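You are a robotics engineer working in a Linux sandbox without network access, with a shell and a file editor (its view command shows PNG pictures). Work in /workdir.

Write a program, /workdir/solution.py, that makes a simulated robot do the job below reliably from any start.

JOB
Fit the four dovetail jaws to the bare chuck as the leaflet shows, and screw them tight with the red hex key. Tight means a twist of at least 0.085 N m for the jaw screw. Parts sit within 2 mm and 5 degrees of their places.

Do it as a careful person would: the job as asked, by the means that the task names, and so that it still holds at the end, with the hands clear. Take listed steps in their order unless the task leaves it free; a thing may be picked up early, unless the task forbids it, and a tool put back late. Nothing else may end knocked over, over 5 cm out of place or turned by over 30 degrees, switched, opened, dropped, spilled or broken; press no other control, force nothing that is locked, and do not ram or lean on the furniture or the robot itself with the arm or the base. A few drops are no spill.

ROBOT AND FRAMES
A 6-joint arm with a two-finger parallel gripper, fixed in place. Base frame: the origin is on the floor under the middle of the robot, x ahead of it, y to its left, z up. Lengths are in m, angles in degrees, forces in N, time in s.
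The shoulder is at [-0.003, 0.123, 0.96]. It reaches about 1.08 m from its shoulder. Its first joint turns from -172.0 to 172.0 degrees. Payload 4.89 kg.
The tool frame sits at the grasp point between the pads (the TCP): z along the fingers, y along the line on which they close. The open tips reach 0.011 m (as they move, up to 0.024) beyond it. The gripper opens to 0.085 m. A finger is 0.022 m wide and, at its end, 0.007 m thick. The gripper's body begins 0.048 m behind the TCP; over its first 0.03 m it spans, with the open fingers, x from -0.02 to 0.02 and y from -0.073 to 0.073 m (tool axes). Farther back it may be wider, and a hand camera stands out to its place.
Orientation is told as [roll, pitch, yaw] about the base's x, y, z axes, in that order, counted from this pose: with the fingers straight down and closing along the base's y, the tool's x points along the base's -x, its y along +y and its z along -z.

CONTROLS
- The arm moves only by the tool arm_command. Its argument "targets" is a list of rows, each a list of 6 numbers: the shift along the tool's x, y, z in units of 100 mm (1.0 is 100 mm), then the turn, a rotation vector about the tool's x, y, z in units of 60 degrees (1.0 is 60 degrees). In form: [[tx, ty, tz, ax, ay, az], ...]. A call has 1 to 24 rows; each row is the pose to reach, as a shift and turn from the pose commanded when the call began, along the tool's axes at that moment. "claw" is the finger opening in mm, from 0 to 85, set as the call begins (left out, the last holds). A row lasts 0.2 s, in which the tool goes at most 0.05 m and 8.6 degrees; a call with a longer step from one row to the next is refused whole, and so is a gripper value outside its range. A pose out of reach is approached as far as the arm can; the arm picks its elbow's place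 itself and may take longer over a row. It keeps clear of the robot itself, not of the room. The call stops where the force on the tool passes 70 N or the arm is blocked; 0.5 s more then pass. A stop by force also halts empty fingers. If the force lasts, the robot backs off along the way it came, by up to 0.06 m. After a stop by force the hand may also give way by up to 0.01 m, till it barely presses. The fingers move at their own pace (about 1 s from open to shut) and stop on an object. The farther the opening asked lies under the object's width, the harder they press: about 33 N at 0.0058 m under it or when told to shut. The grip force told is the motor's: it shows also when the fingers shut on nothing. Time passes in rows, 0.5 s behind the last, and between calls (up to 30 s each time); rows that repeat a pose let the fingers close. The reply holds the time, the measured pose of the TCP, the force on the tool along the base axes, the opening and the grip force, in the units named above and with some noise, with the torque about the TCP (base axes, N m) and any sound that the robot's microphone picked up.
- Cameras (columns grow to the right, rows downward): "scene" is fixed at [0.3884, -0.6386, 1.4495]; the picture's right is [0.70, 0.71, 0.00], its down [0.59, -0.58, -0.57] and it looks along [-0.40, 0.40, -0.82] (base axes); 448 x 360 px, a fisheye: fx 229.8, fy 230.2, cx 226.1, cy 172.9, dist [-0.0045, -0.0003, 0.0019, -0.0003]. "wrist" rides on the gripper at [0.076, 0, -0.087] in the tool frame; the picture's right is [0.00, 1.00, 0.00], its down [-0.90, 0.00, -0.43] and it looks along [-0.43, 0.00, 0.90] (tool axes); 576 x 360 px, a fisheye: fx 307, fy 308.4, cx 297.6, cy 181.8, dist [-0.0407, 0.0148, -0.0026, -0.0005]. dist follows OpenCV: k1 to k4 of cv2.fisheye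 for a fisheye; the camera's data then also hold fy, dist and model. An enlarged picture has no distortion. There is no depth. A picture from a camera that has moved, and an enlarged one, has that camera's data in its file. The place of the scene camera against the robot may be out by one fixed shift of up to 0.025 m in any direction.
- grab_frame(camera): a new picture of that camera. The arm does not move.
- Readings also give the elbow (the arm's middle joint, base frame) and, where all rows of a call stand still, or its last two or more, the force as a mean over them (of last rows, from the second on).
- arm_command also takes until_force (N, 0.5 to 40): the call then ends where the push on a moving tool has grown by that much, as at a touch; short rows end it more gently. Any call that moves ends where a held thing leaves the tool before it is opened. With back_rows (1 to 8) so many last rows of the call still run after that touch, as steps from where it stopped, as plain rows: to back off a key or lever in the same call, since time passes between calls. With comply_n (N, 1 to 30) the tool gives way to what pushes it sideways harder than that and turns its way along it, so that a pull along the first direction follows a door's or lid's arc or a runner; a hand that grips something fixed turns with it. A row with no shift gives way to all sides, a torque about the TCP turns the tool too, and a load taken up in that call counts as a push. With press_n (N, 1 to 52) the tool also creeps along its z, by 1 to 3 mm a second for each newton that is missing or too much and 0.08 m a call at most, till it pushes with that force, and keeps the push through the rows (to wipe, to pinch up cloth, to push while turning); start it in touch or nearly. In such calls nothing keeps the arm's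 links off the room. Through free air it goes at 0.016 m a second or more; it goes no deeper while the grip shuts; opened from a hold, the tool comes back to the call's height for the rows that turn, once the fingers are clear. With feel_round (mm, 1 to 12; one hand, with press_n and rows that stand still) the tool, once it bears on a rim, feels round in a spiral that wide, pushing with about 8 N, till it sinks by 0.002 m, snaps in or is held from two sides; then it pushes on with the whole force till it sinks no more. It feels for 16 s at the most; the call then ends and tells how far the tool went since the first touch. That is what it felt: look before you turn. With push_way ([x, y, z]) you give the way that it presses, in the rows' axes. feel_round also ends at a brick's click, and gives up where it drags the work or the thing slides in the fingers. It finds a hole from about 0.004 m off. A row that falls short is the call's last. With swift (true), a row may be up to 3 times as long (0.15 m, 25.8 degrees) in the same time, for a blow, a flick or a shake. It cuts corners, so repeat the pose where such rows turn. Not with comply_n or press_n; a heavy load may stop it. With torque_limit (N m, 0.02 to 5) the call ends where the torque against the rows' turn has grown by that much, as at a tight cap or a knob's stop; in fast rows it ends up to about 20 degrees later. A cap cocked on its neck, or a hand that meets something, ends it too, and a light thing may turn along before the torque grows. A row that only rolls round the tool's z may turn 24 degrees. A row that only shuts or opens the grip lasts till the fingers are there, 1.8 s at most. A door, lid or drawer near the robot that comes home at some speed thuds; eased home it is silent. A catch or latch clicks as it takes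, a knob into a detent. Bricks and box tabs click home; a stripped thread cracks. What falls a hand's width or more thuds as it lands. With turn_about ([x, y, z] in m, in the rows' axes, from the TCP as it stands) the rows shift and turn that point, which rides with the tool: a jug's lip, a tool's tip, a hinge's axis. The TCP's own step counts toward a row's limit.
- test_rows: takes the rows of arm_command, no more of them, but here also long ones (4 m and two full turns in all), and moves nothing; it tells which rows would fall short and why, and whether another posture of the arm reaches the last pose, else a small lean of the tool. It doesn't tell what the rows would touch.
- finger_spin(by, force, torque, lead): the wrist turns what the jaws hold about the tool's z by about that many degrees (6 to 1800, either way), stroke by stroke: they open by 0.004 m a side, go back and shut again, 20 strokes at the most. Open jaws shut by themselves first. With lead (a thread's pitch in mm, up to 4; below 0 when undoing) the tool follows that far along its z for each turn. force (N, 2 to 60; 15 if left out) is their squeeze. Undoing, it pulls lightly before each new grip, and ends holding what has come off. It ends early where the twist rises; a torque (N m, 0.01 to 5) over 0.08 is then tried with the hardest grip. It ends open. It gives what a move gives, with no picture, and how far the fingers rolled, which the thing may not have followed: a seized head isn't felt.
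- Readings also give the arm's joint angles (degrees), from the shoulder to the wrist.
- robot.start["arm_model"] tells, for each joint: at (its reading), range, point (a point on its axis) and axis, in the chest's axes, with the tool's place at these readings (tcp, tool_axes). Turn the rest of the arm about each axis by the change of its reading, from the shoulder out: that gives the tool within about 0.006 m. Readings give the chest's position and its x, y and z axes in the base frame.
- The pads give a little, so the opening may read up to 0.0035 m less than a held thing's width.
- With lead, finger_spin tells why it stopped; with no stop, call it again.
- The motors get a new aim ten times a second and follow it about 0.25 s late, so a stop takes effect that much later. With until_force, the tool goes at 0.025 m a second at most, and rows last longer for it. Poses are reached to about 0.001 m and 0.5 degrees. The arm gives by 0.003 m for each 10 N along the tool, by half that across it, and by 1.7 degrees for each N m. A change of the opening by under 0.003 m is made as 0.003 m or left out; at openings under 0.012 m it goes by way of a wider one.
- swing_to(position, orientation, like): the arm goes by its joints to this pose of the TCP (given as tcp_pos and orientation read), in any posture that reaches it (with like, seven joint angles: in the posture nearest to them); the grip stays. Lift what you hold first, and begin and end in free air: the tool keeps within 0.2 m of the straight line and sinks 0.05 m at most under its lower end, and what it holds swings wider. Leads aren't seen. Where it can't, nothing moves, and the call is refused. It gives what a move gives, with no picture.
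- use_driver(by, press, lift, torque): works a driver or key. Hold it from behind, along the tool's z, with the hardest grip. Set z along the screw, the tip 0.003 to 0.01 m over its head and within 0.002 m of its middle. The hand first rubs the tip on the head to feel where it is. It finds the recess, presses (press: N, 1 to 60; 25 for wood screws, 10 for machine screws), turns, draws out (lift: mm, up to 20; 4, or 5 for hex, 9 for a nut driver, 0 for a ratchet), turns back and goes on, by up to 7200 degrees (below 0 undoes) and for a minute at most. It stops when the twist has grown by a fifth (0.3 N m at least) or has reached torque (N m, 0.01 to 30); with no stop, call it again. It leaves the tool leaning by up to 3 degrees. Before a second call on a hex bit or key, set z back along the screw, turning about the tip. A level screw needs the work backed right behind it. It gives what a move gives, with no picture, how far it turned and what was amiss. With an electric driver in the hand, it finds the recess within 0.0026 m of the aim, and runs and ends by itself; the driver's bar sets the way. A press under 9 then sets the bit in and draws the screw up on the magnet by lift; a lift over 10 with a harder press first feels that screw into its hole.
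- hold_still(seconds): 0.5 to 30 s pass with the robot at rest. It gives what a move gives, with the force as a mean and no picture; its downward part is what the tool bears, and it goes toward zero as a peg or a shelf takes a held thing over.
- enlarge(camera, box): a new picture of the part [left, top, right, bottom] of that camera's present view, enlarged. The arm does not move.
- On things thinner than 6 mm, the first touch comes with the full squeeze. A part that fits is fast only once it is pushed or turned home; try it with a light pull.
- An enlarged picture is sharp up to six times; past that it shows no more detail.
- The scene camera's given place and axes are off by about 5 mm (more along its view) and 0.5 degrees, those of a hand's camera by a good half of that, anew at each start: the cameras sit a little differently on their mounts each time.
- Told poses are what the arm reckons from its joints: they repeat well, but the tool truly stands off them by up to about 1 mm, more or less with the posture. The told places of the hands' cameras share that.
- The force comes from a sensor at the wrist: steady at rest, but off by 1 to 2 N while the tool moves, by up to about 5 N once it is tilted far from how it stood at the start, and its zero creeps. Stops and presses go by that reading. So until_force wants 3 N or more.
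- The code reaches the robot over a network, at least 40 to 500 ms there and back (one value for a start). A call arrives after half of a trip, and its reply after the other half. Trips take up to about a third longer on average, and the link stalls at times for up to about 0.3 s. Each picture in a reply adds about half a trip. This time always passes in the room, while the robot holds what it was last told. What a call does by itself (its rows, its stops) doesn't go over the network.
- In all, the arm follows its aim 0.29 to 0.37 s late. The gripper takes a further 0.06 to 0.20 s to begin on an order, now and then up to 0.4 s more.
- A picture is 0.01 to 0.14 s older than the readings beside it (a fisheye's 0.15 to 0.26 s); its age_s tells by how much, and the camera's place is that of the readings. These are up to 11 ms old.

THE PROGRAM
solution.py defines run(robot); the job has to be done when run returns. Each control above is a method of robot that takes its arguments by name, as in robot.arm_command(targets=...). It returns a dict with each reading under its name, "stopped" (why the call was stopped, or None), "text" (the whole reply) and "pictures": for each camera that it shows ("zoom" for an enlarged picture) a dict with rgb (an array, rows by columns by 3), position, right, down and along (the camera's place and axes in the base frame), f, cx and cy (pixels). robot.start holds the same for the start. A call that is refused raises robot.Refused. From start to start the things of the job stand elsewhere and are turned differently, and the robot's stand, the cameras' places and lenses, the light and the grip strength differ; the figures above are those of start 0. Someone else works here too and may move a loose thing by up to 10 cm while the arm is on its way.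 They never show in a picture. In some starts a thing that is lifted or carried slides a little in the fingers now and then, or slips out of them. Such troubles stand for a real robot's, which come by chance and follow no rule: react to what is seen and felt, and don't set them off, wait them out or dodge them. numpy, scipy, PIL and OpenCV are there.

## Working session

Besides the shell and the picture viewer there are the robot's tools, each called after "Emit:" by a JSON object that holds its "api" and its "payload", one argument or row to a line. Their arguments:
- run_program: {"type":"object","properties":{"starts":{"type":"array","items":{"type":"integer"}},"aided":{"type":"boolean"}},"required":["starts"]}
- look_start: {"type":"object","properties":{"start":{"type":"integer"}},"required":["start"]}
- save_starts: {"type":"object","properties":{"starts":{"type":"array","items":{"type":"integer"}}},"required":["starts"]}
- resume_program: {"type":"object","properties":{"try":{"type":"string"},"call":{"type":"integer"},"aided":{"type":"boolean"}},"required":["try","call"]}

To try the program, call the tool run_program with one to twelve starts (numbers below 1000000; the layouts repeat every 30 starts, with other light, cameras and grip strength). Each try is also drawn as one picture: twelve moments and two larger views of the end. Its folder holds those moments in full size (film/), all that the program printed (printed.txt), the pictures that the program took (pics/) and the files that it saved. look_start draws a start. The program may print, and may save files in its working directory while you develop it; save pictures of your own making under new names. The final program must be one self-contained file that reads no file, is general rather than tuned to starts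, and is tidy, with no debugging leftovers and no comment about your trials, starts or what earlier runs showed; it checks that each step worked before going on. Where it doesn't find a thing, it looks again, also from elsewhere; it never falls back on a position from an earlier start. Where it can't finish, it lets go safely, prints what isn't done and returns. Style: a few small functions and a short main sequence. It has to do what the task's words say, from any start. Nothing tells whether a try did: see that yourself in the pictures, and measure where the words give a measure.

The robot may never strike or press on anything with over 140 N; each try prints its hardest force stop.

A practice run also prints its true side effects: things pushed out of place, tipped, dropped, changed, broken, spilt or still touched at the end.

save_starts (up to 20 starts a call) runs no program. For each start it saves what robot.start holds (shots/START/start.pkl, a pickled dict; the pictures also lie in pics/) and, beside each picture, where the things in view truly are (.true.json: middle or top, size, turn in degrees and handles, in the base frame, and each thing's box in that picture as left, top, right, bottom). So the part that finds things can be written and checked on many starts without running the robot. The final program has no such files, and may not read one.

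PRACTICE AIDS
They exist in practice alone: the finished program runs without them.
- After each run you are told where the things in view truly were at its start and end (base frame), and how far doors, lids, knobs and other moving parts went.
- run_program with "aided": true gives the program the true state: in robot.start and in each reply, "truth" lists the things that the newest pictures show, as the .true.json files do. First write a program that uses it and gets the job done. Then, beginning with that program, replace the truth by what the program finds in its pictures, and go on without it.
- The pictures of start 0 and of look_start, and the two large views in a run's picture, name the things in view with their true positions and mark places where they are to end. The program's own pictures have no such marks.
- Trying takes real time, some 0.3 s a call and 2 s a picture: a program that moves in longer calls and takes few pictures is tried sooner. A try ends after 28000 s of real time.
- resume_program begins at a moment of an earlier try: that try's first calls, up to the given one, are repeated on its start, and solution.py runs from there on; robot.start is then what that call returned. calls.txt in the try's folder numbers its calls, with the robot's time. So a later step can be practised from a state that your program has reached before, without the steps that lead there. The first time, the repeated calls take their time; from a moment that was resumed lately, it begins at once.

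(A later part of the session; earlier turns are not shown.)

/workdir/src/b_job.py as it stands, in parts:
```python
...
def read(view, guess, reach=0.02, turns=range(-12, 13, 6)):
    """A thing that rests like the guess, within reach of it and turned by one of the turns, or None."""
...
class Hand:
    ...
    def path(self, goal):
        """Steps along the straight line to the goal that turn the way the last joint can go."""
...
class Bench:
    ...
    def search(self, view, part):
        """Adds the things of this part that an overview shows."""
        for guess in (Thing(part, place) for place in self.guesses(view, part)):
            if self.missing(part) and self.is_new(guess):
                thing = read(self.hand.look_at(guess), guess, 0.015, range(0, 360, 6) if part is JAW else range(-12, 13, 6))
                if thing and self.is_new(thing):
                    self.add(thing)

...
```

Emit:
{"api": "run_program", "payload": {
  "starts": [16,35,37,31,32,36],
  "aided": true
}}

```text
start 16: the program ran to its end; ended at 2126 s after 536 calls; force stops 0; side effects: cj jaw0 on the floor; cj jaw2 on the floor; picture: runs/021_start16/film.png
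truly, at the start (base frame, m): dovetail jaw middle [0.391, 0.391, 0.753], turned 98.0 degrees; dovetail jaw middle [0.414, 0.477, 0.753], turned -135.0 degrees; dovetail jaw middle [0.321, 0.566, 0.753], turned -80.0 degrees; dovetail jaw middle [0.39, 0.696, 0.753], turned 65.0 degrees; jaw screw middle [0.506, 0.323, 0.774], turned -140.0 degrees; jaw screw middle [0.541, 0.353, 0.774], turned -140.0 degrees; jaw screw middle [0.576, 0.382, 0.774], turned -140.0 degrees; jaw screw middle [0.612, 0.412, 0.774], turned -140.0 degrees; postal carton left bottom flap middle [0.753, 0.089, 0.748], turned to 0.0 degrees (shut 90.0, open 0.0); purpleheart ring box middle [0.64, 0.166, 0.76], turned -45.0 degrees; postal carton front bottom flap middle [0.772, 0.064, 0.742], turned to 0.0 degrees (shut 90.0, open 0.0); walnut napkin ring middle [0.7, 0.226, 0.756], turned -45.0 degrees; postal carton left wall middle [0.813, 0.149, 0.748], turned to 2.0 degrees (shut 90.0, open 0.0); miniature volcano bowl middle [0.58, 0.226, 0.751], turned -25.0 degrees; postal carton back bottom flap middle [0.878, -0.042, 0.751], turned to 0.0 degrees (shut 90.0, open 0.0); cherry egg cup middle [0.64, 0.286, 0.76], turned -45.0 degrees
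truly, at the end (base frame, m): dovetail jaw middle [0.043, 0.32, 0.013], turned -120.0 degrees; dovetail jaw middle [0.475, 0.557, 0.829], turned 136.0 degrees; dovetail jaw middle [0.163, 0.536, 0.013], turned -52.0 degrees; dovetail jaw middle [0.522, 0.51, 0.829], turned -45.0 degrees; jaw screw middle [0.506, 0.323, 0.774], turned -140.0 degrees; jaw screw middle [0.541, 0.353, 0.774], turned -140.0 degrees; screw rack middle [0.576, 0.382, 0.758], turned -50.0 degrees; miniature volcano bowl middle [0.58, 0.226, 0.751], turned -25.0 degrees; red hex key middle [0.653, 0.447, 0.797], turned -50.0 degrees; cherry egg cup middle [0.64, 0.286, 0.76], turned -45.0 degrees; purpleheart ring box middle [0.64, 0.166, 0.76], turned -45.0 degrees
truly, parts that move: postal carton left bottom flap turns from 90 (shut) to 0 (open) degrees: 0 at the start, 0 to 0 on the way, 0 at the end; postal carton front bottom flap turns from 90 (shut) to 0 (open) degrees: 0 at the start, 0 to 0 on the way, 0 at the end; postal carton left wall turns from 90 (shut) to 0 (open) degrees: 2 at the start, 2 to 2 on the way, 2 at the end; postal carton back bottom flap turns from 90 (shut) to 0 (open) degrees: 0 at the start, 0 to 0 on the way, 0 at the end; postal carton left top flap turns from 90 (shut) to 0 (open) degrees: 0 at the start, 0 to 0 on the way, 0 at the end
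Trying again: the thing slipped out of the fingers.
Trying again: the jaw slipped out of the fingers.
Trying again: the thing slipped out of the fingers.

start 35: the program ran to its end; ended at 2055 s after 588 calls; force stops 0; side effects: cj jaw1 on the floor; cj jaw2 on the floor; picture: runs/021_start35/film.png
truly, at the start (base frame, m): dovetail jaw middle [0.779, 0.361, 0.753], turned -119.0 degrees; dovetail jaw middle [0.587, 0.318, 0.753], turned 15.0 degrees; dovetail jaw middle [0.626, 0.086, 0.753], turned -131.0 degrees; dovetail jaw middle [0.87, 0.364, 0.753], turned -2.0 degrees; purpleheart ring box middle [0.62, -0.135, 0.76], turned -90.0 degrees; postal carton left bottom flap middle [0.645, -0.27, 0.748], turned to 0.0 degrees (shut 90.0, open 0.0); postal carton front bottom flap middle [0.641, -0.3, 0.742], turned to 0.0 degrees (shut 90.0, open 0.0); miniature volcano bowl middle [0.62, -0.05, 0.751], turned -70.0 degrees; walnut napkin ring middle [0.705, -0.135, 0.756], turned -90.0 degrees; postal carton back bottom flap middle [0.641, -0.45, 0.751], turned to 0.0 degrees (shut 90.0, open 0.0); postal carton left wall middle [0.73, -0.27, 0.748], turned to 2.0 degrees (shut 90.0, open 0.0)
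truly, at the end (base frame, m): dovetail jaw middle [0.78, 0.193, 0.829], turned -90.0 degrees; dovetail jaw middle [0.78, 0.257, 0.829], turned 91.0 degrees; jaw screw middle [0.709, 0.037, 0.774], turned 175.0 degrees; jaw screw middle [0.755, 0.033, 0.774], turned 175.0 degrees; jaw screw middle [0.801, 0.029, 0.774], turned 175.0 degrees; jaw screw middle [0.846, 0.025, 0.774], turned 175.0 degrees; cherry egg cup middle [0.705, -0.05, 0.76], turned -90.0 degrees; miniature volcano bowl middle [0.62, -0.05, 0.751], turned -70.0 degrees; walnut napkin ring middle [0.705, -0.135, 0.756], turned -90.0 degrees; screw rack middle [0.801, 0.029, 0.758], turned -95.0 degrees; purpleheart ring box middle [0.62, -0.135, 0.76], turned -90.0 degrees; address label middle [0.85, -0.1, 0.815], turned -90.0 degrees; red hex key middle [0.9, 0.02, 0.797], turned -95.0 degrees; label feeder middle [0.876, -0.1, 0.777], turned -90.0 degrees; postal carton left bottom flap middle [0.645, -0.27, 0.748], turned to 0.0 degrees (shut 90.0, open 0.0); postal carton left wall middle [0.73, -0.27, 0.748], turned to 2.0 degrees (shut 90.0, open 0.0)
truly, parts that move: postal carton left bottom flap turns from 90 (shut) to 0 (open) degrees: 0 at the start, 0 to 0 on the way, 0 at the end; postal carton front bottom flap turns from 90 (shut) to 0 (open) degrees: 0 at the start, 0 to 0 on the way, 0 at the end; postal carton back bottom flap turns from 90 (shut) to 0 (open) degrees: 0 at the start, 0 to 0 on the way, 0 at the end; postal carton left wall turns from 90 (shut) to 0 (open) degrees: 2 at the start, 2 to 2 on the way, 2 at the end; postal carton left top flap turns from 90 (shut) to 0 (open) degrees: 0 at the start, 0 to 0 on the way, 0 at the end
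Trying again: the thing slipped out of the fingers.
Trying again: the thing slipped out of the fingers.
Trying again: the jaw slipped out of the fingers.
Trying again: the jaw slipped out of the fingers.

start 37: the program ran to its end; ended at 3191 s after 889 calls; force stops 0; side effects: none; picture: runs/021_start37/film.png
truly, at the start (base frame, m): dovetail jaw middle [0.436, 0.554, 0.753], turned -94.0 degrees; dovetail jaw middle [0.592, 0.773, 0.753], turned 15.0 degrees; dovetail jaw middle [0.31, 0.602, 0.753], turned 57.0 degrees; dovetail jaw middle [0.48, 0.904, 0.753], turned -124.0 degrees; jaw screw middle [0.514, 0.444, 0.774], turned -130.0 degrees; jaw screw middle [0.543, 0.479, 0.774], turned -130.0 degrees; jaw screw middle [0.572, 0.515, 0.774], turned -130.0 degrees; jaw screw middle [0.602, 0.55, 0.774], turned -130.0 degrees; purpleheart ring box middle [0.64, 0.308, 0.76], turned -45.0 degrees; postal carton left bottom flap middle [0.753, 0.23, 0.748], turned to 0.0 degrees (shut 90.0, open 0.0); postal carton front bottom flap middle [0.772, 0.206, 0.742], turned to 0.0 degrees (shut 90.0, open 0.0); miniature volcano bowl middle [0.58, 0.368, 0.751], turned -25.0 degrees; walnut napkin ring middle [0.7, 0.368, 0.756], turned -45.0 degrees; postal carton left wall middle [0.813, 0.29, 0.748], turned to 2.0 degrees (shut 90.0, open 0.0); cherry egg cup middle [0.64, 0.428, 0.76], turned -45.0 degrees; postal carton back bottom flap middle [0.878, 0.1, 0.751], turned to 0.0 degrees (shut 90.0, open 0.0)
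truly, at the end (base frame, m): dovetail jaw middle [0.522, 0.699, 0.829], turned 45.0 degrees; dovetail jaw middle [0.522, 0.652, 0.829], turned -45.0 degrees; dovetail jaw middle [0.475, 0.698, 0.829], turned 136.0 degrees; jaw screw middle [0.514, 0.444, 0.774], turned -130.0 degrees; jaw screw middle [0.543, 0.479, 0.774], turned -130.0 degrees; jaw screw middle [0.572, 0.515, 0.774], turned -130.0 degrees; jaw screw middle [0.602, 0.55, 0.774], turned -130.0 degrees; red hex key middle [0.636, 0.592, 0.797], turned -40.0 degrees; screw rack middle [0.572, 0.515, 0.758], turned -40.0 degrees; cherry egg cup middle [0.64, 0.428, 0.76], turned -45.0 degrees; address label middle [0.778, 0.495, 0.815], turned -45.0 degrees; miniature volcano bowl middle [0.58, 0.368, 0.751], turned -25.0 degrees; label feeder middle [0.796, 0.514, 0.777], turned -45.0 degrees; walnut napkin ring middle [0.7, 0.368, 0.756], turned -45.0 degrees; chuck jaws leaflet middle [0.782, 0.874, 0.873], turned -43.0 degrees; purpleheart ring box middle [0.64, 0.308, 0.76], turned -45.0 degrees
truly, parts that move: postal carton left bottom flap turns from 90 (shut) to 0 (open) degrees: 0 at the start, 0 to 0 on the way, 0 at the end; postal carton front bottom flap turns from 90 (shut) to 0 (open) degrees: 0 at the start, 0 to 0 on the way, 0 at the end; postal carton left wall turns from 90 (shut) to 0 (open) degrees: 2 at the start, 2 to 2 on the way, 2 at the end; postal carton back bottom flap turns from 90 (shut) to 0 (open) degrees: 0 at the start, 0 to 0 on the way, 0 at the end
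Trying again: the thing slipped out of the fingers.
Trying again: the fingers did not close on the jaw.
Trying again: the thing slipped out of the fingers.

start 31: the program ran to its end; ended at 5775 s after 1432 calls; force stops 0; side effects: cj jaw0 on the floor; cj jaw1 on the floor; cj jaw0 was dropped, not set down; cj jaw2 was dropped, not set down; cj jaw1 was dropped, not set down; picture: runs/021_start31/film.png
truly, at the start (base frame, m): dovetail jaw middle [0.715, 0.231, 0.753], turned 86.0 degrees; dovetail jaw middle [0.511, 0.319, 0.753], turned -45.0 degrees; dovetail jaw middle [0.538, 0.214, 0.753], turned -28.0 degrees; dovetail jaw middle [0.814, 0.185, 0.753], turned 30.0 degrees; jaw screw middle [0.606, -0.068, 0.774], turned -174.0 degrees; jaw screw middle [0.652, -0.063, 0.774], turned -174.0 degrees; purpleheart ring box middle [0.52, -0.285, 0.76], turned -90.0 degrees; miniature volcano bowl middle [0.52, -0.2, 0.751], turned -70.0 degrees; cherry egg cup middle [0.605, -0.2, 0.76], turned -90.0 degrees; walnut napkin ring middle [0.605, -0.285, 0.756], turned -90.0 degrees; address label middle [0.75, -0.25, 0.815], turned -90.0 degrees; postal carton left bottom flap middle [0.545, -0.42, 0.748], turned to 0.0 degrees (shut 90.0, open 0.0); postal carton left wall middle [0.63, -0.42, 0.748], turned to 2.0 degrees (shut 90.0, open 0.0); label feeder middle [0.776, -0.25, 0.777], turned -90.0 degrees; screw rack middle [0.697, -0.058, 0.758], turned -84.0 degrees; postal carton front bottom flap middle [0.541, -0.45, 0.742], turned to 0.0 degrees (shut 90.0, open 0.0)
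truly, at the end (base frame, m): dovetail jaw middle [0.681, 0.042, 0.831], turned -84.0 degrees; jaw screw middle [0.606, -0.068, 0.774], turned -174.0 degrees; jaw screw middle [0.652, -0.063, 0.774], turned -174.0 degrees; jaw screw middle [0.697, -0.058, 0.774], turned -174.0 degrees; jaw screw middle [0.743, -0.053, 0.774], turned -174.0 degrees; red hex key middle [0.797, -0.047, 0.797], turned -84.0 degrees; chuck jaws leaflet middle [0.984, -0.011, 0.873], turned -85.0 degrees; screw rack middle [0.697, -0.058, 0.758], turned -84.0 degrees; address label middle [0.75, -0.25, 0.815], turned -90.0 degrees; label feeder middle [0.776, -0.25, 0.777], turned -90.0 degrees; cherry egg cup middle [0.605, -0.2, 0.76], turned -90.0 degrees; walnut napkin ring middle [0.605, -0.285, 0.756], turned -90.0 degrees; miniature volcano bowl middle [0.52, -0.2, 0.751], turned -70.0 degrees
truly, parts that move: postal carton left bottom flap turns from 90 (shut) to 0 (open) degrees: 0 at the start, 0 to 0 on the way, 0 at the end; postal carton left wall turns from 90 (shut) to 0 (open) degrees: 2 at the start, 2 to 2 on the way, 2 at the end; postal carton front bottom flap turns from 90 (shut) to 0 (open) degrees: 0 at the start, 0 to 0 on the way, 0 at the end; postal carton left top flap turns from 90 (shut) to 0 (open) degrees: 0 at the start, 0 to 0 on the way, 0 at the end; postal carton front top flap turns from 90 (shut) to 0 (open) degrees: 0 at the start, 0 to 0 on the way, 0 at the end
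Trying again: the thing slipped out of the fingers.
Trying again: the jaw did not go in.
Trying again: the jaw slipped out of the fingers.
Trying again: the jaw did not go in.
Trying again: the jaw did not go in.
Trying again: the jaw slipped out of the fingers.
Trying again: the jaw did not go in.
Trying again: the jaw did not go in.
Trying again: the jaw did not go in.
Trying again: the jaw did not go in.
Trying again: the jaw slipped out of the fingers.

start 32: the program ran to its end; ended at 1141 s after 677 calls; force stops 0; side effects: none; picture: runs/021_start32/film.png
truly, at the start (base frame, m): dovetail jaw middle [0.666, 0.163, 0.753], turned -158.0 degrees; dovetail jaw middle [0.652, 0.065, 0.753], turned 178.0 degrees; dovetail jaw middle [0.902, 0.047, 0.753], turned 119.0 degrees; dovetail jaw middle [0.768, 0.211, 0.753], turned -140.0 degrees
truly, at the end (base frame, m): dovetail jaw middle [0.78, 0.042, 0.829], turned -90.0 degrees; dovetail jaw middle [0.78, 0.107, 0.829], turned 90.0 degrees; dovetail jaw middle [0.813, 0.075, 0.829], turned 0.0 degrees; dovetail jaw middle [0.956, 0.309, 0.753], turned 168.0 degrees; jaw screw middle [0.605, -0.095, 0.774], turned 175.0 degrees; jaw screw middle [0.651, -0.099, 0.774], turned 175.0 degrees; jaw screw middle [0.697, -0.103, 0.774], turned 175.0 degrees; jaw screw middle [0.743, -0.107, 0.774], turned 175.0 degrees; red hex key middle [0.797, -0.111, 0.797], turned -95.0 degrees
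Trying again: the thing slipped out of the fingers.
Trying again: the thing slipped out of the fingers.
Trying again: the jaw slipped out of the fingers.
Trying again: the thing slipped out of the fingers.
Trying again: no jaw can be grasped.
Trying again: no jaw can be grasped.
Trying again: no jaw can be grasped.
Trying again: no jaw can be grasped.
Trying again: no jaw can be grasped.
Trying again: no jaw can be grasped.
Trying again: no jaw can be grasped.
Trying again: no jaw can be grasped.
Trying again: no jaw can be grasped.
Trying again: no jaw can be grasped.
Trying again: no jaw can be grasped.
Trying again: no jaw can be grasped.
Trying again: no jaw can be grasped.

start 36: the program ran to its end; ended at 1719 s after 746 calls; force stops 0; side effects: none; picture: runs/021_start36/film.png
truly, at the start (base frame, m): dovetail jaw middle [0.921, 0.209, 0.753], turned 95.0 degrees; dovetail jaw middle [0.651, 0.257, 0.753], turned -35.0 degrees; dovetail jaw middle [0.674, 0.405, 0.753], turned -64.0 degrees; dovetail jaw middle [0.762, 0.432, 0.753], turned 135.0 degrees; jaw screw middle [0.629, 0.07, 0.774], turned 172.0 degrees; jaw screw middle [0.675, 0.064, 0.774], turned 172.0 degrees; jaw screw middle [0.72, 0.058, 0.774], turned 172.0 degrees; jaw screw middle [0.766, 0.052, 0.774], turned 172.0 degrees; purpleheart ring box middle [0.62, -0.135, 0.76], turned -90.0 degrees; postal carton left bottom flap middle [0.645, -0.27, 0.748], turned to 0.0 degrees (shut 90.0, open 0.0); walnut napkin ring middle [0.705, -0.135, 0.756], turned -90.0 degrees; miniature volcano bowl middle [0.62, -0.05, 0.751], turned -70.0 degrees; postal carton front bottom flap middle [0.641, -0.3, 0.742], turned to 0.0 degrees (shut 90.0, open 0.0);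 cherry egg cup middle [0.705, -0.05, 0.76], turned -90.0 degrees; postal carton left wall middle [0.73, -0.27, 0.748], turned to 2.0 degrees (shut 90.0, open 0.0); address label middle [0.85, -0.1, 0.815], turned -90.0 degrees
truly, at the end (base frame, m): dovetail jaw middle [0.78, 0.257, 0.829], turned 90.0 degrees; dovetail jaw middle [0.78, 0.192, 0.829], turned -90.0 degrees; dovetail jaw middle [0.748, 0.225, 0.829], turned 180.0 degrees; dovetail jaw middle [0.812, 0.225, 0.829], turned 0.0 degrees; jaw screw middle [0.78, 0.264, 0.827], turned -90.0 degrees; jaw screw middle [0.702, 0.213, 0.744], turned -105.0 degrees; jaw screw middle [0.78, 0.186, 0.827], turned 91.0 degrees; jaw screw middle [0.806, 0.113, 0.744], turned 28.0 degrees; red hex key middle [0.674, 0.178, 0.793], turned -49.0 degrees; screw rack middle [0.72, 0.058, 0.758], turned -98.0 degrees; cherry egg cup middle [0.705, -0.05, 0.76], turned -90.0 degrees; miniature volcano bowl middle [0.62, -0.05, 0.751], turned -70.0 degrees; address label middle [0.85, -0.1, 0.815], turned -90.0 degrees; walnut napkin ring middle [0.705, -0.135, 0.756], turned -90.0 degrees; purpleheart ring box middle [0.62, -0.135, 0.76], turned -90.0 degrees; label feeder middle [0.876, -0.1, 0.777], turned -90.0 degrees
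truly, parts that move: postal carton left bottom flap turns from 90 (shut) to 0 (open) degrees: 0 at the start, 0 to 0 on the way, 0 at the end; postal carton front bottom flap turns from 90 (shut) to 0 (open) degrees: 0 at the start, 0 to 0 on the way, 0 at the end; postal carton left wall turns from 90 (shut) to 0 (open) degrees: 2 at the start, 2 to 2 on the way, 2 at the end; postal carton left top flap turns from 90 (shut) to 0 (open) degrees: 0 at the start, 0 to 0 on the way, 0 at the end; postal carton front top flap turns from 90 (shut) to 0 (open) degrees: 0 at the start, 0 to 0 on the way, 0 at the end
Trying again: the thing slipped out of the fingers.
Trying again: the thing slipped out of the fingers.
Trying again: the thing slipped out of the fingers.
Trying again: the thing slipped out of the fingers.
Trying again: the thing slipped out of the fingers.
Trying again: the thing slipped out of the fingers.
```

```bash
cd /workdir; for s in 16 35; do echo == $s; grep "^##" runs/021_start$s/log.txt | grep -E "DROP|MISHAP|plan|park|homes|hunt|STEP|DEFEAT|stuck|find_chuck|Trace" | awk '!/hunt/ || $9>0.5' | cut -c4-190; done
```

```text
== 16
4 t2 find_chuck 0.784 0.716 <502.6 534.7 818.0 0.0 0.0 44.9>
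32 t51 plan jaw 1.145 <315.3 598.3 740.0 0.0 0.0 -79.9> <319.5 574.8 778.8 180.0 0.0 -169.9> 24 0.000
47 t78 DROP jaw <406.8 566.8 866.8 0.9 0.1 -62.7>
47 t78 MISHAP the thing slipped out of the fingers
138 t493 plan jaw 1.336 <377.2 666.6 740.0 0.0 0.0 65.3> <387.2 688.2 778.8 180.0 0.0 -24.7> 24 0.000
169 t585 STEP OK fit_jaw True
172 t593 plan jaw 1.085 <395.6 358.7 740.0 0.0 0.0 98.4> <392.2 382.3 778.8 -180.0 0.0 -171.6> 24 0.000
183 t612 MISHAP the jaw slipped out of the fingers
252 t895 plan jaw 1.205 <392.4 350.3 740.0 0.0 0.0 60.3> <404.2 370.9 778.8 180.0 0.0 150.3> 24 0.000
266 t949 DROP jaw <392.7 350.2 866.5 -0.7 0.3 61.1>
266 t949 MISHAP the thing slipped out of the fingers
340 t1276 plan jaw 6.098 <437.5 500.1 740.0 0.0 0.0 -135.4> <418.1 481.0 780.1 180.0 8.0 -135.4> 50 8.000
352 t1326 homes () 7.599
352 t1326 park jaw -1.731 <408.1 341.3 740.0 0.0 -0.0 134.9> 7.599
358 t1341 plan jaw 1.045 <408.1 341.3 740.0 0.0 -0.0 134.9> <391.3 358.2 778.8 180.0 0.0 -135.1> 24 0.000
385 t1403 STEP OK fit_jaw True
536 t2125 DEFEAT fit_jaw a jaw is nowhere to be seen
== 35
6 t5 find_chuck 0.822 0.703 <782.6 230.3 818.0 0.0 0.0 0.0>
34 t43 plan jaw 1.124 <647.0 112.7 740.0 0.0 0.0 -131.0> <631.4 94.7 778.8 180.0 0.0 139.0> 24 0.000
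49 t65 DROP jaw <758.9 208.0 864.6 0.2 0.3 -97.0>
49 t65 MISHAP the thing slipped out of the fingers
122 t332 plan jaw 1.157 <795.4 391.3 740.0 0.0 0.0 -119.3> <783.7 370.5 778.8 180.0 0.0 150.7> 24 0.000
151 t403 STEP OK fit_jaw True
154 t410 plan jaw 1.311 <555.5 310.6 740.0 0.0 0.0 15.3> <578.4 316.9 778.8 180.0 0.0 105.3> 24 0.000
169 t429 DROP jaw <598.2 290.3 865.4 -0.4 0.6 30.1>
169 t429 MISHAP the thing slipped out of the fingers
239 t689 plan jaw 1.359 <837.7 366.6 740.0 0.0 0.0 -1.9> <861.5 365.8 778.8 180.0 0.0 88.1> 24 0.000
251 t734 MISHAP the jaw slipped out of the fingers
327 t1034 plan jaw 1.241 <845.3 358.3 740.0 0.0 0.0 34.0> <865.0 371.7 778.8 180.0 0.0 124.0> 24 0.000
339 t1081 MISHAP the jaw slipped out of the fingers
418 t1382 plan jaw 1.205 <835.3 351.5 740.0 0.0 0.0 44.7> <852.2 368.2 778.8 180.0 0.0 134.7> 24 0.000
448 t1466 STEP OK fit_jaw True
588 t2054 DEFEAT fit_jaw a jaw is nowhere to be seen
```

```bash
cd /workdir; for s in 37 32 36; do echo == $s; grep "^##" runs/021_start$s/log.txt | grep -E "DROP|MISHAP|plan|park|homes|hunt|STEP|DEFEAT|stuck|Trace" | awk '!/hunt/ || $9>0.5' | cut -c4-170 | awk '!/no jaw can|plan jaw inf/ || c++<2'; done
```

```text
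== 37
32 t50 plan jaw 1.164 <437.9 586.0 740.0 0.0 0.0 -94.3> <436.1 562.3 778.8 -180.0 0.0 175.7> 24 0.000
47 t75 DROP jaw <463.5 626.4 865.3 0.3 0.2 -73.0>
47 t75 MISHAP the thing slipped out of the fingers
120 t345 plan jaw 8.104 <559.8 764.8 740.0 0.0 0.0 14.7> <579.6 770.0 780.1 180.0 -8.0 14.7> 50 8.000
131 t399 MISHAP the fingers did not close on the jaw
207 t672 hunt jaw (0.338 0.577 0.748) 0.753 <349.0 611.6 778.4 179.0 1.8 -147.0> 177.946 0.750
207 t672 plan jaw 7.419 <515.8 838.6 740.0 0.0 0.0 13.9> <541.3 834.7 781.2 -180.0 -24.0 103.9> 24 24.000
217 t718 homes () 24.112
217 t718 park jaw -1.476 <277.3 726.7 740.0 0.0 0.0 -45.0> 24.112
226 t742 plan jaw 1.055 <277.3 726.7 740.0 0.0 0.0 -45.0> <294.1 709.9 778.8 -180.0 0.0 -135.0> 24 0.000
254 t807 STEP OK fit_jaw True
257 t815 plan jaw 8.215 <497.2 930.7 740.0 0.0 0.0 -123.7> <478.5 902.7 781.2 -180.0 24.0 -123.7> 50 24.000
270 t836 homes () 23.835
270 t836 park jaw -1.671 <436.4 510.9 740.0 0.0 0.0 135.0> 23.835
272 t841 DROP jaw <498.0 931.9 864.1 -0.1 0.2 -123.9>
272 t841 MISHAP the thing slipped out of the fingers
310 t899 hunt jaw (0.311 0.604 0.748) 0.504 <345.0 612.4 788.4 -168.2 15.2 -145.3> 160.854 0.753
375 t1191 hunt jaw (0.309 0.602 0.748) 0.673 <348.5 611.9 780.6 -177.5 4.5 -146.7> 174.850 0.751
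401 t1360 plan jaw 22.501 <348.5 611.9 780.6 -177.5 4.5 -146.7> <324.5 595.8 779.9 -180.0 -40.0 -146.8> 76.200 135.490
413 t1412 homes () 135.953
413 t1412 park jaw 43.427 <287.5 614.8 789.6 2.0 86.0 167.0> 135.953
495 t1740 plan jaw 1.306 <287.1 572.9 740.0 0.0 0.0 54.0> <301.1 592.1 778.8 180.0 0.0 144.0> 24 0.000
523 t1835 STEP OK fit_jaw True
559 t1888 hunt jaw (0.237 0.633 0.748) 0.709 <217.9 636.0 779.3 176.5 37.6 -9.6> 142.291 0.739
585 t2057 plan jaw 20.736 <217.9 636.0 780.3 176.5 37.6 -9.6> <240.7 631.7 763.8 180.0 10.0 172.5> 76.200 132.376
597 t2107 homes () 129.637
597 t2107 park jaw 37.853 <285.3 632.9 788.5 4.9 79.6 -130.0> 129.637
641 t2178 hunt jaw (0.261 0.604 0.748) 0.724 <247.4 597.2 779.6 176.1 38.7 40.2> 141.087 0.739
674 t2393 plan jaw 19.116 <247.4 597.2 780.4 176.1 38.7 40.2> <260.9 607.5 760.8 -180.0 40.0 -137.3> 76.200 101.189
683 t2440 homes () 100.314
683 t2440 park jaw 23.191 <293.9 641.3 776.7 0.9 50.3 -133.9> 100.314
745 t2636 plan jaw 1.255 <297.5 644.6 740.0 0.0 0.0 -134.3> <280.9 627.5 778.8 180.0 0.0 -44.3> 24 0.000
776 t2723 STEP OK fit_jaw False
889 t3190 DEFEAT fit_jaw a jaw is nowhere to be seen
== 32
28 t36 plan jaw 1.188 <793.9 232.1 740.0 0.0 0.0 -139.8> <775.7 216.7 778.8 180.0 0.0 130.2> 24 0.000
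43 t62 DROP jaw <787.7 143.5 866.0 0.6 0.1 -111.5>
43 t62 MISHAP the thing slipped out of the fingers
85 t119 hunt jaw (0.833 0.304 0.748) 0.800 <847.7 315.5 780.6 178.7 38.4 -148.6> 141.571 0.740
85 t119 plan jaw 1.238 <696.4 175.5 740.0 0.0 0.0 -158.2> <674.4 166.6 778.8 180.0 0.0 111.8> 24 0.000
113 t206 STEP OK fit_jaw True
116 t213 plan jaw 1.117 <917.0 17.2 740.0 0.0 0.0 118.6> <905.6 38.1 778.8 -180.0 0.0 -151.4> 24 0.000
131 t235 DROP jaw <883.4 31.6 867.3 -1.2 0.4 110.9>
131 t235 MISHAP the thing slipped out of the fingers
175 t293 hunt jaw (0.892 0.038 0.748) 0.793 <910.3 32.6 780.3 -175.3 38.9 153.2> 140.895 0.740
183 t345 hunt jaw (0.833 0.304 0.748) 0.783 <847.6 315.3 780.4 178.8 38.4 -148.4> 141.541 0.740
183 t345 plan jaw 5.098 <684.2 64.5 740.0 0.0 0.0 178.0> <660.4 65.3 778.8 180.0 0.0 178.0> 50 0.000
195 t394 homes () 0.540
195 t394 park jaw -1.739 <579.9 2.7 740.0 0.0 -0.0 89.6> 0.540
201 t406 plan jaw 1.038 <579.9 2.7 740.0 0.0 -0.0 89.6> <580.0 26.5 778.8 180.0 -0.0 179.6> 24 0.000
230 t449 STEP OK fit_jaw True
232 t453 plan jaw 20.935 <910.3 32.6 780.4 -175.3 38.9 153.2> <889.9 42.1 763.4 -180.0 10.0 -29.7> 76.200 131.041
244 t474 homes () 130.069
244 t474 park jaw 38.037 <600.4 195.0 788.6 -1.7 80.1 177.8> 130.069
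290 t538 hunt jaw (0.575 0.201 0.748) 0.791 <553.6 203.3 780.7 175.7 38.8 -8.4> 141.004 0.740
298 t588 hunt jaw (0.833 0.304 0.748) 0.816 <848.0 315.2 780.8 178.6 38.4 -148.6> 141.567 0.740
298 t588 plan jaw 19.112 <553.6 203.3 780.7 175.7 38.8 -8.4> <570.2 199.9 761.1 -180.0 40.0 174.2> 76.200 101.125
310 t638 homes () 100.507
310 t638 park jaw 23.275 <612.5 195.4 776.8 0.7 50.5 -179.5> 100.507
357 t708 hunt jaw (0.833 0.304 0.748) 0.788 <847.8 315.2 780.2 178.2 38.4 -148.8> 141.574 0.740
357 t708 plan jaw 1.277 <623.2 195.3 740.0 0.0 0.0 179.7> <599.4 195.4 778.8 -180.0 0.0 -90.3> 24 0.000
371 t762 MISHAP the jaw slipped out of the fingers
412 t817 hunt jaw (0.833 0.304 0.748) 0.774 <847.7 315.4 779.7 178.5 38.3 -148.7> 141.686 0.739
412 t817 plan jaw 1.146 <641.0 57.7 740.0 0.0 0.0 40.4> <659.1 73.2 778.8 180.0 0.0 130.4> 24 0.000
441 t890 STEP OK fit_jaw False
443 t892 plan jaw 31.667 <847.7 315.4 780.4 178.5 38.3 -148.7> <819.9 298.5 761.0 -180.0 40.0 -147.8> 76.200 178.298
455 t910 homes () 179.916
455 t910 park jaw 62.991 <612.4 242.9 747.9 164.0 -48.1 -159.3> 179.916
459 t918 DROP jaw <814.9 254.8 897.1 179.9 -0.3 -151.7>
459 t918 MISHAP the thing slipped out of the fingers
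478 t935 plan jaw inf <989.3 300.0 740.0 0.0 0.0 167.7> <968.7 317.7 780.9 180.0 32.0 77.7> 24 32.000
478 t935 MISHAP no jaw can be grasped
677 t1139 DEFEAT fit_jaw a step failed again and again
== 36
28 t32 plan jaw 1.006 <661.0 432.7 740.0 0.0 0.0 -64.6> <671.2 411.2 778.8 -180.0 0.0 -154.6> 24 0.000
43 t54 DROP jaw <661.0 433.9 831.9 0.2 0.1 -63.9>
43 t54 MISHAP the thing slipped out of the fingers
81 t94 hunt jaw (0.607 0.413 0.748) 0.508 <621.3 417.5 778.9 -179.5 38.3 -168.2> 141.702 0.738
130 t395 plan jaw 1.143 <624.6 274.8 740.0 0.0 0.0 -35.2> <644.0 261.1 778.8 -180.0 0.0 -125.2> 24 0.000
159 t463 STEP OK fit_jaw True
162 t470 plan jaw 1.077 <785.3 406.2 740.0 0.0 0.0 134.8> <768.6 423.1 778.8 -180.0 0.0 -135.2> 24 0.000
179 t493 DROP jaw <782.6 271.2 865.4 -0.2 0.3 104.4>
179 t493 MISHAP the thing slipped out of the fingers
214 t532 hunt jaw (0.607 0.413 0.748) 0.548 <621.4 417.2 778.9 179.8 37.9 -168.5> 142.094 0.739
262 t833 plan jaw 1.853 <922.9 174.5 740.0 0.0 0.0 94.5> <921.0 198.2 778.8 -180.0 0.0 -175.5> 24 0.000
290 t900 STEP OK fit_jaw True
292 t903 plan jaw 2.765 <785.6 419.7 740.0 0.0 0.0 135.6> <768.6 436.4 778.8 180.0 0.0 -134.4> 24 0.000
323 t944 STEP OK fit_jaw False
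356 t980 hunt jaw (0.604 0.416 0.748) 0.666 <621.9 417.3 778.3 -179.8 37.9 -168.1> 142.109 0.738
356 t980 plan jaw 20.374 <621.9 417.3 780.4 -179.8 37.9 -168.1> <599.4 412.5 763.8 -180.0 -10.0 -168.2> 76.200 132.109
368 t1027 homes () 132.034
368 t1027 park jaw 41.427 <590.0 370.0 789.0 0.1 82.0 119.9> 132.034
373 t1038 DROP jaw <586.0 377.7 923.0 175.5 79.4 -63.8>
373 t1038 MISHAP the thing slipped out of the fingers
410 t1080 hunt jaw (0.677 0.447 0.748) 0.554 <675.3 432.9 779.6 176.5 38.5 89.5> 141.400 0.739
410 t1080 plan jaw 19.316 <675.3 432.9 780.4 176.5 38.5 89.5> <676.1 450.0 760.9 180.0 40.0 -88.3> 76.200 101.483
420 t1128 homes () 101.483
420 t1128 park jaw 23.776 <611.9 345.7 777.2 0.0 51.5 179.9> 101.483
439 t1156 plan jaw 1.243 <615.7 343.4 740.0 0.0 0.0 -176.4> <591.9 341.9 778.8 180.0 0.0 -86.4> 24 0.000
468 t1196 STEP OK fit_jaw True
478 t1204 plan screw 1.768 <764.5 49.8 783.0 0.0 0.0 171.9> <769.4 49.1 802.0 -180.0 0.0 171.9> 20 0.000
493 t1224 DROP screw <767.5 63.8 885.4 0.1 -0.6 -15.6>
493 t1224 MISHAP the thing slipped out of the fingers
522 t1276 hunt screw (0.806 0.109 0.748) 0.712 <811.7 105.4 746.9 -23.6 68.9 -85.5> 70.749 0.738
522 t1276 plan screw 1.769 <719.1 56.3 783.0 0.0 0.0 171.9> <724.0 55.6 802.0 -180.0 0.0 171.9> 20 0.000
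551 t1327 STEP OK set_screw True
554 t1334 plan screw 1.769 <673.4 62.7 783.0 0.0 0.0 171.9> <678.3 62.0 802.0 -180.0 0.0 171.9> 20 0.000
568 t1352 DROP screw <676.0 63.9 884.7 -0.0 -0.0 -8.1>
568 t1352 MISHAP the thing slipped out of the fingers
605 t1407 hunt screw (0.805 0.109 0.748) 0.689 <811.6 105.6 746.0 -31.4 69.7 -93.5> 72.818 0.738
611 t1424 hunt screw (0.701 0.213 0.748) 0.635 <694.1 216.3 747.2 -18.3 71.9 133.8> 72.806 0.739
611 t1424 plan screw 1.769 <627.6 69.0 783.0 0.0 0.0 171.9> <632.6 68.3 802.0 -180.0 0.0 171.9> 20 0.000
640 t1475 STEP OK set_screw True
640 t1475 plan key 0.296 <818.0 42.8 850.0 0.0 0.0 81.9> <818.0 42.8 838.0 -180.0 0.0 -98.1> 30 0.000
654 t1497 DROP key <795.8 97.6 979.0 -0.5 -0.4 67.3>
654 t1497 MISHAP the thing slipped out of the fingers
655 t1497 STEP OK drop_key False
746 t1719 DEFEAT put_key_back a key is nowhere to be seen
```

```bash
cd /workdir; for s in 31; do echo == $s; grep "^##" runs/021_start$s/log.txt | grep -E "DROP|MISHAP|plan|hunt|STEP|DEFEAT|stuck|Trace" | awk '!/hunt/ || $9>0.5' | cut -c4-150 | head -40; done; for s in 16 35 37 31 32 36; do echo $s; grep -E "^[0-9]+ gra" runs/021_start$s/log.txt | tail -4 | cut -c1-600 | sed 's/screw [^;]*t0[^;]*;//g; s/rack.*//' | sort -k4 | tail -2; done
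```

```text
== 31
38 t55 plan jaw 1.172 <509.9 229.1 740.0 0.0 0.0 -28.3> <530.8 217.8 778.8 -180.0 0.0 -118.3> 24 0.000
50 t78 DROP jaw <593.9 153.3 866.0 0.6 0.2 -59.5>
50 t78 MISHAP the thing slipped out of the fingers
140 t473 plan jaw 1.389 <787.1 167.3 740.0 0.0 0.0 30.3> <807.7 179.4 778.8 180.0 0.0 -59.7> 24 0.000
169 t568 plan jaw 4.038 <713.8 198.4 740.0 0.0 0.0 86.3> <715.4 222.2 778.8 180.0 0.0 176.3> 24 0.000
185 t600 plan jaw 1.263 <452.2 10.8 740.0 0.0 -0.0 -30.1> <472.8 -1.1 778.8 -180.0 0.0 -120.1> 24 0.000
203 t632 stuck (0.081 0.978 30.168)
207 t637 stuck (-0.627 0.112 30.387)
211 t642 stuck (-0.256 0.258 30.335)
212 t644 MISHAP the jaw did not go in
307 t1050 plan jaw 1.262 <528.7 234.7 740.0 0.0 0.0 -0.0> <552.5 234.7 778.8 -180.0 0.0 -90.0> 24 0.000
320 t1107 MISHAP the jaw slipped out of the fingers
406 t1497 plan jaw 10.170 <489.0 342.9 740.0 0.0 0.0 -45.3> <496.6 316.9 780.9 -180.0 32.0 -135.3> 24 32.000
428 t1571 plan jaw 1.004 <520.6 147.0 740.0 0.0 0.0 -90.1> <520.5 123.2 778.8 180.0 0.0 179.9> 24 0.000
448 t1602 stuck (-0.645 0.921 30.185)
452 t1607 stuck (-0.607 0.170 30.507)
456 t1612 stuck (-0.387 0.369 30.352)
457 t1614 MISHAP the jaw did not go in
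557 t2066 plan jaw 1.257 <448.3 234.3 740.0 0.0 0.0 0.5> <472.1 234.5 778.8 -180.0 0.0 -89.5> 24 0.000
575 t2127 stuck (-0.107 -0.131 27.700)
579 t2132 stuck (-0.421 0.439 27.872)
583 t2138 stuck (0.292 -0.122 27.804)
584 t2139 MISHAP the jaw did not go in
676 t2543 plan jaw 1.250 <448.8 235.1 740.0 0.0 0.0 -1.7> <472.6 234.4 778.8 -180.0 0.0 -91.7> 24 0.000
688 t2598 MISHAP the jaw slipped out of the fingers
774 t2989 plan jaw 1.172 <432.4 240.6 740.0 0.0 0.0 -25.0> <453.9 230.5 778.8 -180.0 0.0 -115.0> 24 0.000
793 t3054 stuck (0.137 0.046 28.208)
797 t3060 stuck (-1.478 1.088 30.019)
801 t3065 stuck (-0.942 0.903 29.959)
802 t3066 MISHAP the jaw did not go in
895 t3472 plan jaw 3.259 <448.4 234.6 740.0 0.0 0.0 1.2> <472.2 235.1 778.8 180.0 0.0 -88.8> 24 0.000
914 t3538 stuck (0.197 -0.288 30.566)
918 t3544 stuck (-0.356 0.392 30.406)
922 t3549 stuck (-0.700 0.990 30.355)
923 t3550 MISHAP the jaw did not go in
1015 t3955 plan jaw 3.258 <447.7 234.2 740.0 0.0 0.0 0.7> <471.5 234.5 778.8 180.0 0.0 -89.3> 24 0.000
1034 t4022 stuck (0.411 1.051 28.765)
1038 t4027 stuck (-0.600 0.077 30.044)
1042 t4032 stuck (0.623 0.000 30.255)
1043 t4034 MISHAP the jaw did not go in
16
473 gra {'camera': 'wrist'} jaw [0.043, 0.32, 0.013] y-120.0 t0 z[0.0, 0.027]; jaw [0.475, 0.557, 0.829] y136.0 t0 z[0.815, 0.842]; jaw [0.163, 0.536, 0.013] y-52.0 t0 z[0.0, 0.027]; jaw [0.522, 0.51, 0.829] y-45.0 t0 z[0.815, 0.842];  key [0.653, 0.447, 0.797] y-50.0 t0 z[0.744, 0.85]; 
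486 gra {'camera': 'wrist'} jaw [0.043, 0.32, 0.013] y-120.0 t0 z[0.0, 0.027]; jaw [0.475, 0.557, 0.829] y136.0 t0 z[0.815, 0.842]; jaw [0.163, 0.536, 0.013] y-52.0 t0 z[0.0, 0.027]; jaw [0.522, 0.51, 0.829] y-45.0 t0 z[0.815, 0.842]; key [0.653, 0.447, 0.797] y-50.0 t0 z[0.744, 0.85]; 
35
534 gra {'camera': 'wrist'} jaw [0.78, 0.193, 0.829] y-90.0 t0 z[0.815, 0.842]; jaw [0.433, -0.398, 0.009] y98.0 t141 z[-0.014, 0.032]; jaw [0.78, 0.257, 0.829] y91.0 t0 z[0.815, 0.842];    key [0.9, 0.02, 0.797] y-95.0 t0 z[0.744, 0.85]; 
527 gra {'camera': 'wrist'} jaw [0.78, 0.193, 0.829] y-90.0 t0 z[0.815, 0.842]; jaw [0.433, -0.398, 0.009] y98.0 t141 z[-0.014, 0.032]; jaw [0.78, 0.257, 0.829] y91.0 t0 z[0.815, 0.842];   screw [0.801, 0.029, 0.774] y175.0 t0 z[0.765, 0.783]
37
835 gra {'camera': 'wrist'} jaw [0.522, 0.699, 0.829] y45.0 t0 z[0.815, 0.842]; jaw [0.522, 0.652, 0.829] y-45.0 t0 z[0.815, 0.842]; jaw [0.475, 0.698, 0.829] y136.0 t0 z[0.815, 0.842]; jaw [0.634, 1.02, 0.756] y-155.0 t5 z[0.74, 0.772];  key [0.636, 0.592, 0.797] y-40.0 t0 z[0.744, 0.85]; 
848 gra {'camera': 'wrist'} jaw [0.522, 0.699, 0.829] y45.0 t0 z[0.815, 0.842]; jaw [0.522, 0.652, 0.829] y-45.0 t0 z[0.815, 0.842]; jaw [0.475, 0.698, 0.829] y136.0 t0 z[0.815, 0.842]; jaw [0.634, 1.02, 0.756] y-155.0 t5 z[0.74, 0.772]; key [0.636, 0.592, 0.797] y-40.0 t0 z[0.744, 0.85]; 
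31
1367 gra {'camera': 'wrist'} jaw [0.09, 0.286, 0.013] y33.0 t0 z[0.0, 0.027]; jaw [0.15, 0.094, 0.059] y-152.0 t0 z[0.046, 0.073]; jaw [0.681, 0.042, 0.831] y-84.0 t0 z[0.818, 0.845];  key [0.797, -0.047, 0.797] y-84.0 t0 z[0.744, 0.85]; 
1371 gra {'camera': 'wrist'} jaw [0.484, 0.136, 0.009] y-110.0 t141 z[-0.014, 0.032]; jaw [0.09, 0.286, 0.013] y33.0 t0 z[0.0, 0.027]; jaw [0.15, 0.094, 0.059] y-152.0 t0 z[0.046, 0.073]; jaw [0.681, 0.042, 0.831] y-84.0 t0 z[0.818, 0.845];    
32
664 gra {'camera': 'wrist'} jaw [0.78, 0.042, 0.829] y-90.0 t0 z[0.815, 0.842]; jaw [0.78, 0.107, 0.829] y90.0 t0 z[0.815, 0.842]; jaw [0.813, 0.075, 0.829] y0.0 t0 z[0.815, 0.842]; jaw [0.956, 0.309, 0.753] y168.0 t0 z[0.74, 0.767];     key [0.797, -0.111, 0.797] y-95.0 t0 z[0.744, 0.85]; 
670 gra {'camera': 'wrist'} jaw [0.78, 0.042, 0.829] y-90.0 t0 z[0.815, 0.842]; jaw [0.78, 0.107, 0.829] y90.0 t0 z[0.815, 0.842]; jaw [0.813, 0.075, 0.829] y0.0 t0 z[0.815, 0.842]; jaw [0.956, 0.309, 0.753] y168.0 t0 z[0.74, 0.767];   key [0.797, -0.111, 0.797] y-95.0 t0 z[0.744, 0.85]; 
36
721 gra {'camera': 'wrist'} jaw [0.78, 0.257, 0.829] y90.0 t0 z[0.815, 0.842]; jaw [0.78, 0.192, 0.829] y-90.0 t0 z[0.815, 0.842]; jaw [0.748, 0.225, 0.829] y180.0 t0 z[0.815, 0.842]; jaw [0.812, 0.225, 0.829] y0.0 t0 z[0.815, 0.842]; screw [0.702, 0.213, 0.744] y-105.0 t78 z[0.735, 0.753]; key [0.674, 0.178, 0.793] y-49.0 t180 z[0.74, 0.846]; 
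732 gra {'camera': 'wrist'} jaw [0.78, 0.257, 0.829] y90.0 t0 z[0.815, 0.842]; jaw [0.78, 0.192, 0.829] y-90.0 t0 z[0.815, 0.842]; jaw [0.748, 0.225, 0.829] y180.0 t0 z[0.815, 0.842]; jaw [0.812, 0.225, 0.829] y0.0 t0 z[0.815, 0.842]; screw [0.702, 0.213, 0.744] y-105.0 t78 z[0.735, 0.753]; key [0.674, 0.178, 0.793] y-49.0 t180 z[0.74, 0.846]; 
```

```bash
cd /workdir/my; cat > t31.py <<'E'
import glob,re,os
import numpy as np
for d in sorted(glob.glob('/workdir/runs/*')):
    if not os.path.exists(d+'/log.txt'): continue
    L=open(d+'/log.txt').read().split('\n')
    for i,l in enumerate(L):
        if 'MISHAP' in l and 'slipped' in l and 'the thing' not in l:
            arms=[x for x in L[:i] if re.match(r'\d+ arm',x)][-2:]
            P=[eval(re.search(r' p(\[.*?\])',a)[1]) for a in arms]
            part=l.split()[5]
            gs=[x for x in L[i:i+25] if re.match(r'\d+ gra',x)][:2]
            T={m for g in gs for m in re.findall(part+r' (\[.*?\]) y\S+ t(\d+)',g)}
            before={m for g in L[:i] if re.match(r'\d+ (gra|enl)',g) for m in re.findall(part+r' (\[.*?\]) y\S+ t(\d+)',g)}
            print(os.path.basename(d),l.split()[1],part,P,[t for t in T-before])
E
python3 t31.py
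```

```text
019_start19 406 key [[0.5905, 0.1862, 0.9747], [0.6821, 0.1124, 0.9637]] [('[0.535, 0.016, 0.748]', '90')]
019_start6 114 jaw [[0.6443, 0.2616, 0.9051], [0.7599, 0.2356, 0.9056]] [('[0.629, 0.161, 0.76]', '90')]
020_start16 79 jaw [[0.3939, 0.3829, 0.7793], [0.3937, 0.3827, 0.837]] []
020_start16 107 screw [[0.6081, 0.4087, 0.9052], [0.5294, 0.5032, 0.9052]] []
020_start38 137 screw [[0.8045, -0.0538, 0.9047], [0.7632, 0.0539, 0.9051]] []
021_start16 183 jaw [[0.393, 0.3824, 0.7792], [0.3929, 0.3821, 0.8391]] [('[0.408, 0.379, 0.753]', '0')]
021_start31 320 jaw [[0.5517, 0.2346, 0.9053], [0.6069, 0.156, 0.9052]] [('[0.511, 0.312, 0.083]', '38')]
021_start31 688 jaw [[0.4727, 0.2339, 0.7794], [0.4726, 0.2341, 0.8387]] [('[0.461, 0.227, 0.753]', '0')]
021_start31 1259 jaw [[0.4734, 0.234, 0.7796], [0.4733, 0.2338, 0.8393]] [('[0.09, 0.286, 0.013]', '0'), ('[0.276, 0.26, 0.111]', '90')]
021_start32 371 jaw [[0.5989, 0.1947, 0.8384], [0.5987, 0.1946, 0.9052]] [('[0.669, 0.079, 0.759]', '22'), ('[0.666, 0.078, 0.753]', '0')]
021_start35 251 jaw [[0.8619, 0.3651, 0.7791], [0.8615, 0.365, 0.8391]] [('[0.872, 0.375, 0.754]', '1'), ('[0.872, 0.375, 0.753]', '0')]
021_start35 339 jaw [[0.8649, 0.3706, 0.7788], [0.8651, 0.3707, 0.8385]] [('[0.858, 0.373, 0.753]', '0')]
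```

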